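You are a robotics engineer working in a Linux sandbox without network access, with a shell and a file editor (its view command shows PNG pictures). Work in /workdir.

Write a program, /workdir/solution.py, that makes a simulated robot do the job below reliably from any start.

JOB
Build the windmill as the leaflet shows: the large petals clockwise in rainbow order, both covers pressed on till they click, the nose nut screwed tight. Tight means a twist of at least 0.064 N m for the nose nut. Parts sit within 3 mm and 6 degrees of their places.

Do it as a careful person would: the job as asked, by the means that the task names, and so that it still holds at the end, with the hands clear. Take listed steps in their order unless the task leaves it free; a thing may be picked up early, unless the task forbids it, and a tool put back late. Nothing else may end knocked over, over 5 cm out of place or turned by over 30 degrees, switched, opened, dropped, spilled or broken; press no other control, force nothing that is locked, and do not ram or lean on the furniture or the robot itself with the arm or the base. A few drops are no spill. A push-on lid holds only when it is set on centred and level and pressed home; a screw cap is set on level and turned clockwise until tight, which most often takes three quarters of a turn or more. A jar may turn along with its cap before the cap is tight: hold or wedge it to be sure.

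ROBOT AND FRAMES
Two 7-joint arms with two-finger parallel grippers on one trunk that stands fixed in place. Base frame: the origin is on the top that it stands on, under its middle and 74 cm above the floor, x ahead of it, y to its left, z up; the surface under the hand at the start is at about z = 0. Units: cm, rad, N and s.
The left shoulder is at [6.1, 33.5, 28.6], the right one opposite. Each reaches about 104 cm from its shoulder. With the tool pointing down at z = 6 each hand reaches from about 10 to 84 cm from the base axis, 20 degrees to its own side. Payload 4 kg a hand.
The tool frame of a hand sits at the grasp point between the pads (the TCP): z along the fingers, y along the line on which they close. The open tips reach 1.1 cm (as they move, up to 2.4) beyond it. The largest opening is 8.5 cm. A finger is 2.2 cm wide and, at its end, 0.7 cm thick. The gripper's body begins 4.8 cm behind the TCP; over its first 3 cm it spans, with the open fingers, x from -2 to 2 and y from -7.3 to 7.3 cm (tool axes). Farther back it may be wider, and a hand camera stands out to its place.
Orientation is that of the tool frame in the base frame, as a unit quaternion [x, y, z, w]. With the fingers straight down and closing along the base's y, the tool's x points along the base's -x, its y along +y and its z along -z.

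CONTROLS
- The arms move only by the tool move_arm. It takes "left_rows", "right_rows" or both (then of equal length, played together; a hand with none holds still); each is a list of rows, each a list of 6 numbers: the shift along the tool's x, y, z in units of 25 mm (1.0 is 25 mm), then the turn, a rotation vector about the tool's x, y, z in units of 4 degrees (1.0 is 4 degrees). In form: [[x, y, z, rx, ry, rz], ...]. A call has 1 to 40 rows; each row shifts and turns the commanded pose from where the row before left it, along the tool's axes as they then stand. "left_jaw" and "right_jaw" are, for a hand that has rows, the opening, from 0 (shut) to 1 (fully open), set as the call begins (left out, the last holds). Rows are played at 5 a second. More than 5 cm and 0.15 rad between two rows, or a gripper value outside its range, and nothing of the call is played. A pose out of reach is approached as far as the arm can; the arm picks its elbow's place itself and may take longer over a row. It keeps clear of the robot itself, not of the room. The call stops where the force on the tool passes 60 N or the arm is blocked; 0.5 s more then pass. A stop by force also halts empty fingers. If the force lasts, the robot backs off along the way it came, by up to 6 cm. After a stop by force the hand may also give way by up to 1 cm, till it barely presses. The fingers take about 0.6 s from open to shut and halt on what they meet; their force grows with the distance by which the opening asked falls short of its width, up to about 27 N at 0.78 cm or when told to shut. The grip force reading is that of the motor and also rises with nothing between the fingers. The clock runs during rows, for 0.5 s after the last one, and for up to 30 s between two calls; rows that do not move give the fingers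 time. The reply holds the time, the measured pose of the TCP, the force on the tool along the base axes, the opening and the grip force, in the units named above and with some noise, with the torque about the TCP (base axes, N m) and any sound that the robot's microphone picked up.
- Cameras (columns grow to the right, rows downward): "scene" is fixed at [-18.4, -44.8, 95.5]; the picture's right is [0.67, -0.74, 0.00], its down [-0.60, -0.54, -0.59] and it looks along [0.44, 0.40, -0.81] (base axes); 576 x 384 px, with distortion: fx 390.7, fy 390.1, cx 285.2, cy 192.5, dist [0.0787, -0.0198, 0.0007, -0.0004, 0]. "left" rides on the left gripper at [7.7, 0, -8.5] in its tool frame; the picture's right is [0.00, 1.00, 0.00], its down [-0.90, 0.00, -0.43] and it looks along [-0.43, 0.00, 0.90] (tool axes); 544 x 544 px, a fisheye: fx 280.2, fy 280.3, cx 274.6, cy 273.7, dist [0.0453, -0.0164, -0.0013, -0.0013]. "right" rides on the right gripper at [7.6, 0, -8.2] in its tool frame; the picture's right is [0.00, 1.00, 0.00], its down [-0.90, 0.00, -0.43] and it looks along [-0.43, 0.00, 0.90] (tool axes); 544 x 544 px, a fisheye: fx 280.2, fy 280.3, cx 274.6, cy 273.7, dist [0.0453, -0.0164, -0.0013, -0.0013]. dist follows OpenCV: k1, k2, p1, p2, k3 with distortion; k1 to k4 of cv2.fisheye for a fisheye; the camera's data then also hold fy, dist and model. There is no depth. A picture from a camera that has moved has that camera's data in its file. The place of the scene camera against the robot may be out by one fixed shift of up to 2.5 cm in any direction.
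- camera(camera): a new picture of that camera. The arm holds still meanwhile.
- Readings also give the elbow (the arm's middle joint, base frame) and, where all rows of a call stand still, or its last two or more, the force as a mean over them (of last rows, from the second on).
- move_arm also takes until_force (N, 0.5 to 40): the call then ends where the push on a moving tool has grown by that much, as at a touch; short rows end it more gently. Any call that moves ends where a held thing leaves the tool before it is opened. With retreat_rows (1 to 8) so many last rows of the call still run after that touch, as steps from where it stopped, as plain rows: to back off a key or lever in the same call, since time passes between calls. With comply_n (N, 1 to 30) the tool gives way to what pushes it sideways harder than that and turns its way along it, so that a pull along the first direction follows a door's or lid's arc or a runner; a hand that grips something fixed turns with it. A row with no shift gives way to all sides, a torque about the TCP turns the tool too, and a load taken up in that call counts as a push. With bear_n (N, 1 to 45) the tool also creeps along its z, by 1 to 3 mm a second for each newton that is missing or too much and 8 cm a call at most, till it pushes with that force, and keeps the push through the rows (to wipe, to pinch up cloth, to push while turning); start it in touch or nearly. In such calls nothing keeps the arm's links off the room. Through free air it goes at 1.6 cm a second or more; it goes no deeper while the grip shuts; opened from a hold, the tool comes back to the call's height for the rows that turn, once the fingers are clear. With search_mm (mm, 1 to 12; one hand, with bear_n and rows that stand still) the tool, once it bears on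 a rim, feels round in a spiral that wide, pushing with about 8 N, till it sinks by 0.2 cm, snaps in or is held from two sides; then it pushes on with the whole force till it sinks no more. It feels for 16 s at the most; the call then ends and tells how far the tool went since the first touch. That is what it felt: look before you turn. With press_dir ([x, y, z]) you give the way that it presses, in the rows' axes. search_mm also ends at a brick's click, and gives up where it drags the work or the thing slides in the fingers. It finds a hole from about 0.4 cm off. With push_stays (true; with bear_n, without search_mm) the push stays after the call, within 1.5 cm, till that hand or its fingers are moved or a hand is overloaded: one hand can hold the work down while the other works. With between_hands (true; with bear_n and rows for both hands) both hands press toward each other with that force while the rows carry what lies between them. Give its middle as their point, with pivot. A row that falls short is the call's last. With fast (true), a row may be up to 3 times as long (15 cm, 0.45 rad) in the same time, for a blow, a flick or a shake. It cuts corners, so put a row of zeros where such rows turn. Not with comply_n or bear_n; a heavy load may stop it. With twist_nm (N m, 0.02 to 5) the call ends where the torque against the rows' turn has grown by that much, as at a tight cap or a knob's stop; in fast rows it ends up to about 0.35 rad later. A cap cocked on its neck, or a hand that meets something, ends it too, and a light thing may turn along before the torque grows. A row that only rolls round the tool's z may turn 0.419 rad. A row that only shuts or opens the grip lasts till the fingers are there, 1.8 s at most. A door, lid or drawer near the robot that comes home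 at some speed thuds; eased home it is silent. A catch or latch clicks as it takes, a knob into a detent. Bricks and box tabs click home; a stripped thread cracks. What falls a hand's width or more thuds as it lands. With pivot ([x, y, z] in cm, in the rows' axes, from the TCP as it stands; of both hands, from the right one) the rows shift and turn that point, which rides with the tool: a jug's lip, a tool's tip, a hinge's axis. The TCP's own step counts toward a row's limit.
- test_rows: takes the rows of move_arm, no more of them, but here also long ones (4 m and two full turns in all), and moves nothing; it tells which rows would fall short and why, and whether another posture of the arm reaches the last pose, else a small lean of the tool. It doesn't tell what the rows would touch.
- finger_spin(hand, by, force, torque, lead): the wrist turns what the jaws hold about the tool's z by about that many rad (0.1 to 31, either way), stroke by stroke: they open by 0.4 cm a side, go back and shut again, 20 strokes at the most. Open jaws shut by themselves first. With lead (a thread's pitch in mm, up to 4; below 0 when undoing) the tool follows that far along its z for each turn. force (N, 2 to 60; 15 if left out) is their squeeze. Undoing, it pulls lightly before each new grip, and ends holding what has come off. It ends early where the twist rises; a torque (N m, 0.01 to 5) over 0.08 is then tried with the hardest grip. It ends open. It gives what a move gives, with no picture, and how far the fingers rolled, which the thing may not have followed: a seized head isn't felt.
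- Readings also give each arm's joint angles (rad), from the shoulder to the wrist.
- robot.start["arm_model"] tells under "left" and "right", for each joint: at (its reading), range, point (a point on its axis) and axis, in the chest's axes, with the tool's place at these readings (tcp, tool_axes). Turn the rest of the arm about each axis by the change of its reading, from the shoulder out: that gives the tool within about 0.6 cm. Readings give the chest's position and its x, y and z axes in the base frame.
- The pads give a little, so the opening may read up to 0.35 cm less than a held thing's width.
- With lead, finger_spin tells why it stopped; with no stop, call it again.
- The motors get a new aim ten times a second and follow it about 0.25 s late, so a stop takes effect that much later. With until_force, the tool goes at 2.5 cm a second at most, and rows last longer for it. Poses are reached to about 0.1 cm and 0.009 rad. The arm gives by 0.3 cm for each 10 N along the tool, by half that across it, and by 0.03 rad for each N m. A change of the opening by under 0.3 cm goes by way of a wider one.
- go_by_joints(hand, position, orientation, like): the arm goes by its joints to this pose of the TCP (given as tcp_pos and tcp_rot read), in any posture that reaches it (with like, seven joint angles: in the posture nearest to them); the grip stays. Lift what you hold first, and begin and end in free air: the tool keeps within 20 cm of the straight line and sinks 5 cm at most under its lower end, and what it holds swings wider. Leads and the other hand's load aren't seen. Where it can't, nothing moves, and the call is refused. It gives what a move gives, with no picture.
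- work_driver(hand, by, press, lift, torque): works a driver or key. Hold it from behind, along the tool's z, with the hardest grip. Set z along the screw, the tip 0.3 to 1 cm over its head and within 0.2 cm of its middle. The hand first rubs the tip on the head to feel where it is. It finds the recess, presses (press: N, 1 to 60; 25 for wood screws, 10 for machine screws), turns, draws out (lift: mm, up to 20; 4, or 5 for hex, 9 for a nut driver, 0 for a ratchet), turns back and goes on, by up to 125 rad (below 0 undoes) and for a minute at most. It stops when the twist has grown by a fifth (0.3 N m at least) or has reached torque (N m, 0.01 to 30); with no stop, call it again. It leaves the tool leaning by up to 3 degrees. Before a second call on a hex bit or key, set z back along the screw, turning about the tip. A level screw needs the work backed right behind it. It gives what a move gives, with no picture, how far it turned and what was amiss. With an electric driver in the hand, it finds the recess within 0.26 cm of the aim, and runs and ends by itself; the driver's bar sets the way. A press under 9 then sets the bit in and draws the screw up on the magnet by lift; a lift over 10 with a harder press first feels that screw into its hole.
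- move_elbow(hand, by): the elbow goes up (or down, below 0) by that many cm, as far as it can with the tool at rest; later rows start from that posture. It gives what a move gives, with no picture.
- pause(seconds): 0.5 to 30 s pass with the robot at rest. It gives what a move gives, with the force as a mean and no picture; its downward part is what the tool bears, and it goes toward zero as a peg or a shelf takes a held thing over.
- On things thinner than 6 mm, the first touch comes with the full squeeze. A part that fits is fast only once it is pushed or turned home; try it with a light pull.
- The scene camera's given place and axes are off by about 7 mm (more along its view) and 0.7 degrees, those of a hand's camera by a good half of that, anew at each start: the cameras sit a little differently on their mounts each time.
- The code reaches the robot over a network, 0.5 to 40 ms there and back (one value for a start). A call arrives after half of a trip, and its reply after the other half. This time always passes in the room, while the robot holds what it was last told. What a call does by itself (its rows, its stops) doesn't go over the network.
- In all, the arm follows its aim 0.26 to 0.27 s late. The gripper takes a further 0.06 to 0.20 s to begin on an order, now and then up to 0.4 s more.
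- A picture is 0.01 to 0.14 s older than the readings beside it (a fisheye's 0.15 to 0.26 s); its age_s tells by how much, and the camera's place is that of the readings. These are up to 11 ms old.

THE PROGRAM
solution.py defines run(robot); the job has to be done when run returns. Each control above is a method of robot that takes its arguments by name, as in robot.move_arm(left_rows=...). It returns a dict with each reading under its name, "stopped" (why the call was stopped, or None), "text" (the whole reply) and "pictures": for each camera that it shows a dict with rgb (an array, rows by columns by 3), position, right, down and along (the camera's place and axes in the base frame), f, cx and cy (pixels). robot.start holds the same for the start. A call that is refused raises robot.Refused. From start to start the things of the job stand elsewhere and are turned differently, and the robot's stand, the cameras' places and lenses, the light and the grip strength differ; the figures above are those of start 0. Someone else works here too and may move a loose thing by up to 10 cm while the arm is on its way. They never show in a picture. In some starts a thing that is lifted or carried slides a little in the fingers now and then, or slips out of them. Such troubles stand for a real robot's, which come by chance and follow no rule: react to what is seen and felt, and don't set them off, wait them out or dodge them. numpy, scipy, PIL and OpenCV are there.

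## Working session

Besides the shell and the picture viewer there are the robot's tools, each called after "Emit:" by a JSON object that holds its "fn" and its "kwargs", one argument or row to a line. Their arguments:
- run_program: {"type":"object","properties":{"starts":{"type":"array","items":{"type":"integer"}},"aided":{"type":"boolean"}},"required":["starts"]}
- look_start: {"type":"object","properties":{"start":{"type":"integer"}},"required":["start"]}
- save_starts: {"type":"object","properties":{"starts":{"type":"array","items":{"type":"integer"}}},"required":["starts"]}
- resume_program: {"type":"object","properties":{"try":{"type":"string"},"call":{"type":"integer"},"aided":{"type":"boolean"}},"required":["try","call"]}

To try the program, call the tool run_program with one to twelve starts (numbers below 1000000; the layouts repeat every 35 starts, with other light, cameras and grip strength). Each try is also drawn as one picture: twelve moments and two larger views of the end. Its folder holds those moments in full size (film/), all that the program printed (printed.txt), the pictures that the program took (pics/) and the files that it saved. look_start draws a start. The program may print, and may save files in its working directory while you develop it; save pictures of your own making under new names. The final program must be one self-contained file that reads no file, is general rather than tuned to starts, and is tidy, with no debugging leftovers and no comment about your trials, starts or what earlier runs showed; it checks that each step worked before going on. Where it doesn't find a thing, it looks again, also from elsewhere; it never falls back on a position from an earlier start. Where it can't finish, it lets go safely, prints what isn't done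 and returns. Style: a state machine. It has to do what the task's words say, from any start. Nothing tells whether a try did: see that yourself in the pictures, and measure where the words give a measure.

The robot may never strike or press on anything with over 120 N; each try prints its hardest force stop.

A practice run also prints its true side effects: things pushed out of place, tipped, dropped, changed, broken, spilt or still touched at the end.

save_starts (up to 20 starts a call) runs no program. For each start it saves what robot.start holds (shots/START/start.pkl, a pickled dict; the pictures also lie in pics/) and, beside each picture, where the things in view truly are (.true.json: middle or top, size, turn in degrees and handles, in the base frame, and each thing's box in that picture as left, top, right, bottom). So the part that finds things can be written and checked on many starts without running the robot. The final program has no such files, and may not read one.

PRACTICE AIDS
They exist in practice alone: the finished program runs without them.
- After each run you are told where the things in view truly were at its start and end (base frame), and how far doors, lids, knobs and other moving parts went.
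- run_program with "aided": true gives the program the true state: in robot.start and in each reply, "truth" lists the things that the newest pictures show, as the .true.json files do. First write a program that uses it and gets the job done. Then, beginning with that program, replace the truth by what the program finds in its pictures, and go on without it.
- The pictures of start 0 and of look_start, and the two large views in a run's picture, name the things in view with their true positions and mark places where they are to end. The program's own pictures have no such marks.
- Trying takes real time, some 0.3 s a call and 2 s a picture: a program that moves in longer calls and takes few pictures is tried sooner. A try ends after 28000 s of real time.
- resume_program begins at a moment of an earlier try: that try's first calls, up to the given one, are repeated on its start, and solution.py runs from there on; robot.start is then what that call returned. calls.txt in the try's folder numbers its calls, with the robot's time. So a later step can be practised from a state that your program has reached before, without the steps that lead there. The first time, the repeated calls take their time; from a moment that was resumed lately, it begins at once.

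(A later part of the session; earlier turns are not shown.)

View /workdir/tmp/last.png

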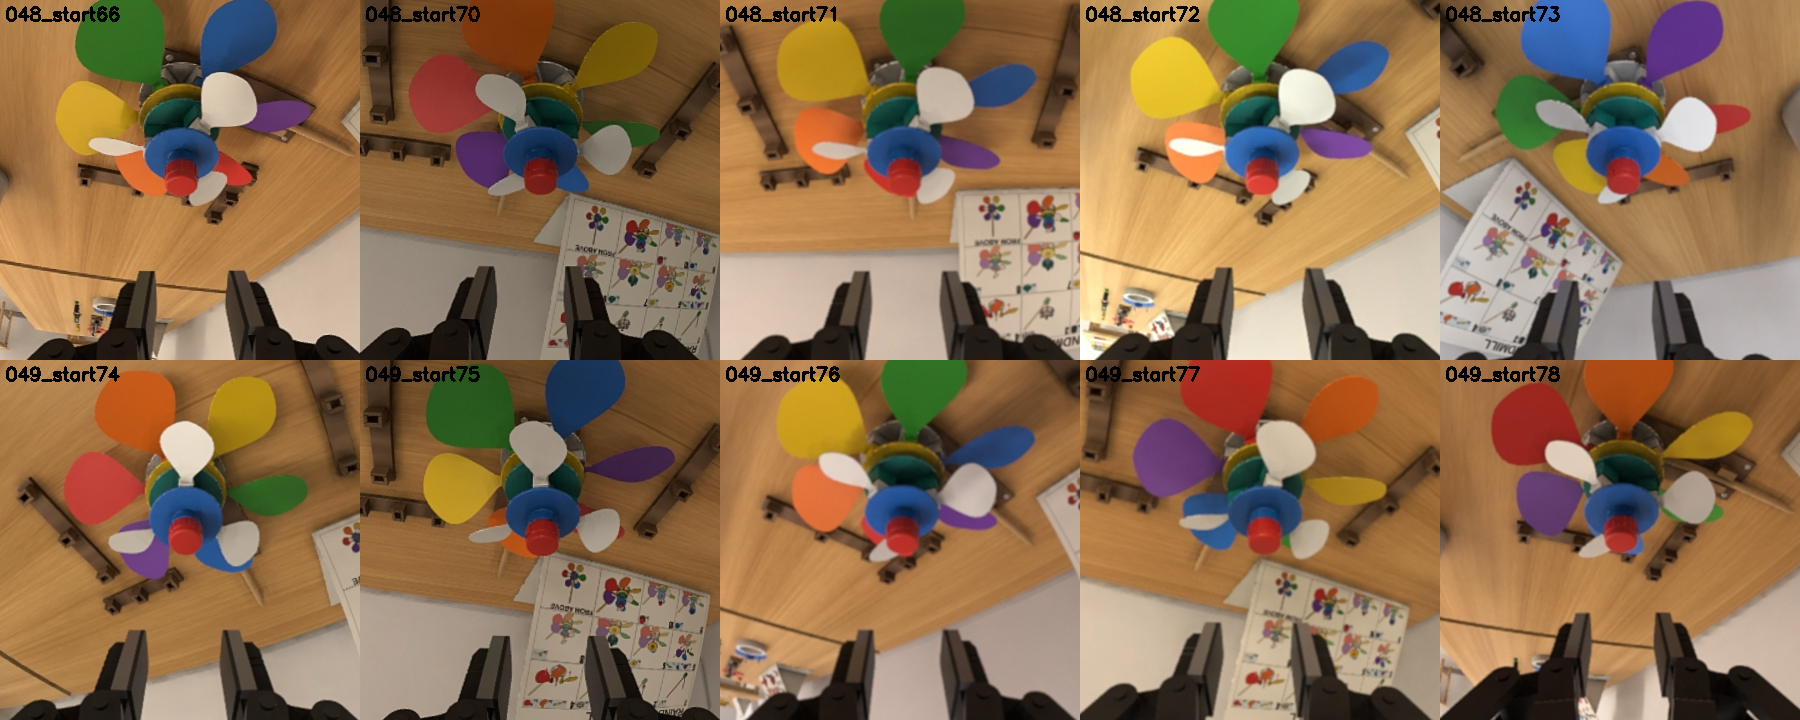

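View /workdir/runs/049_start75/film.png

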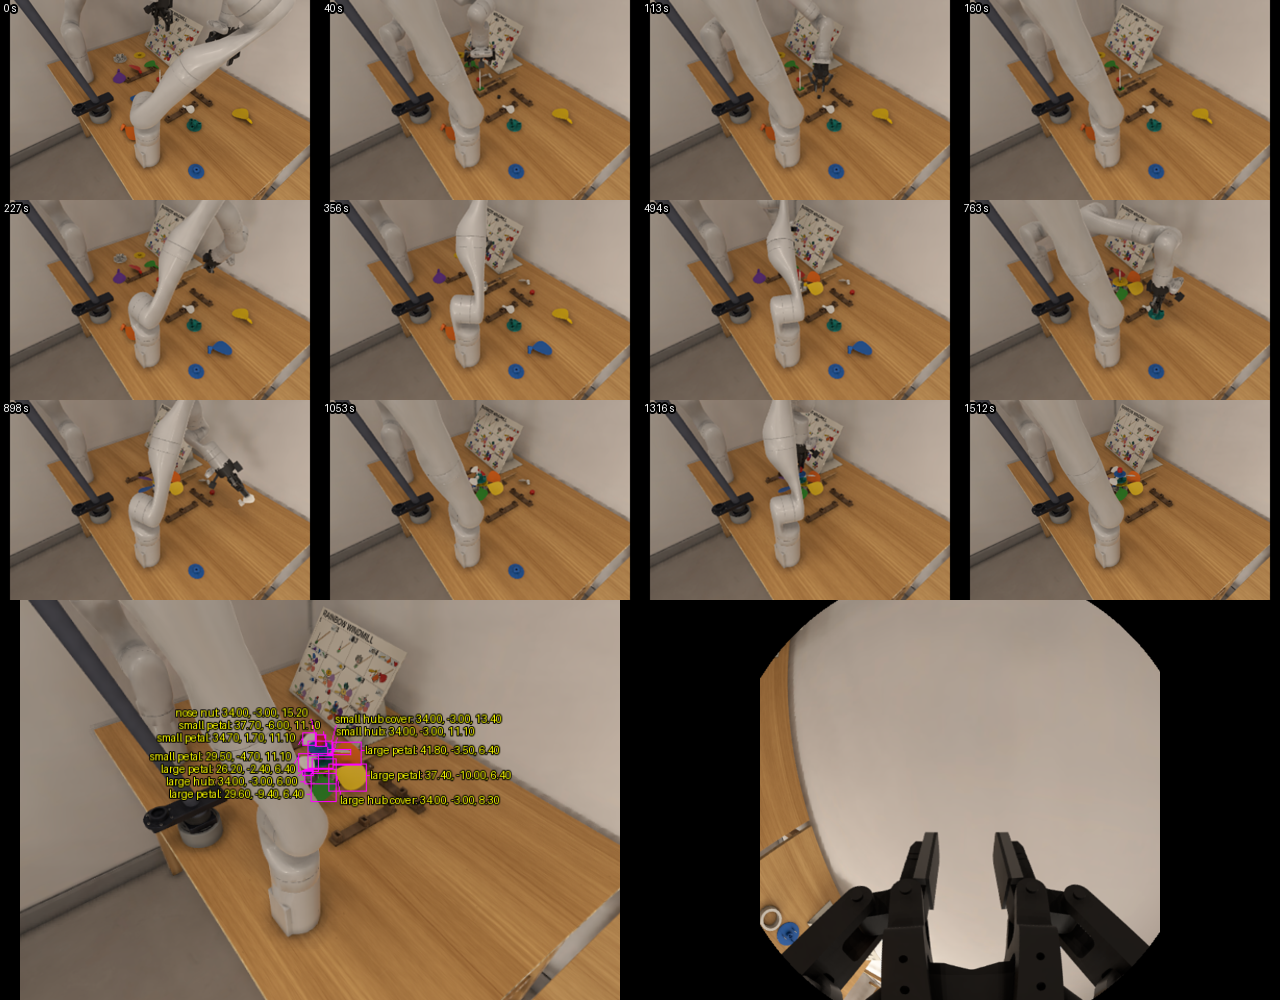

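```bash
cd /workdir && python3 - <<'E'
import glob,cv2,numpy as np
rows=[]
for d in ('048_start72','049_start75'):
    fs=sorted(glob.glob(f'runs/{d}/pics/*.png'),key=lambda f:int(f.split('/')[-1].split('_')[0]))[-4:-1]
    rows.append(np.hstack([cv2.imread(f)[0:440,32:512] for f in fs]))
cv2.imwrite('tmp/v.png',np.vstack(rows))
E
```

```text
(no output)
```

View /workdir/tmp/v.png

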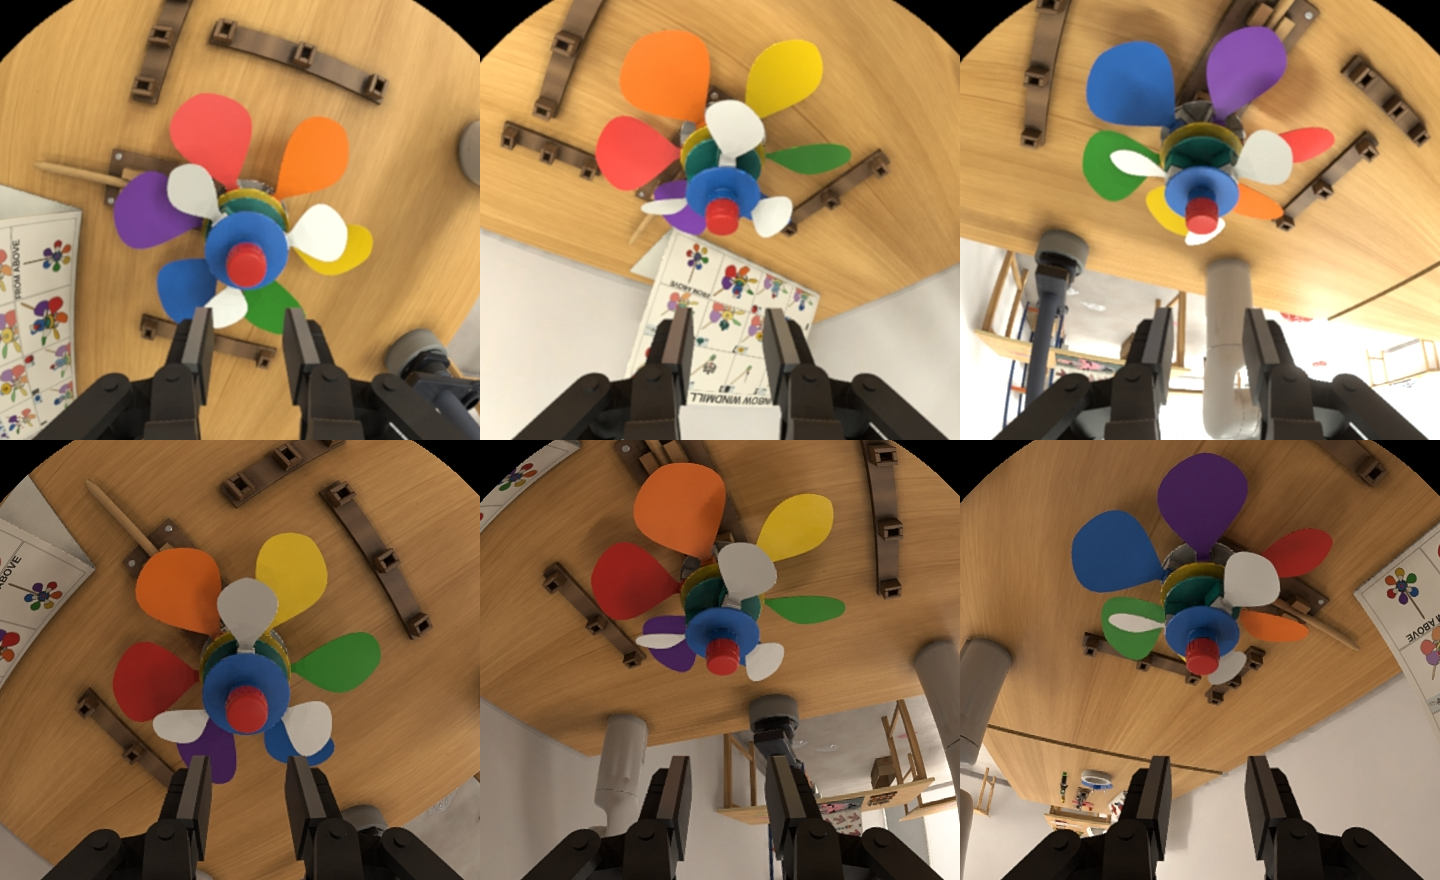

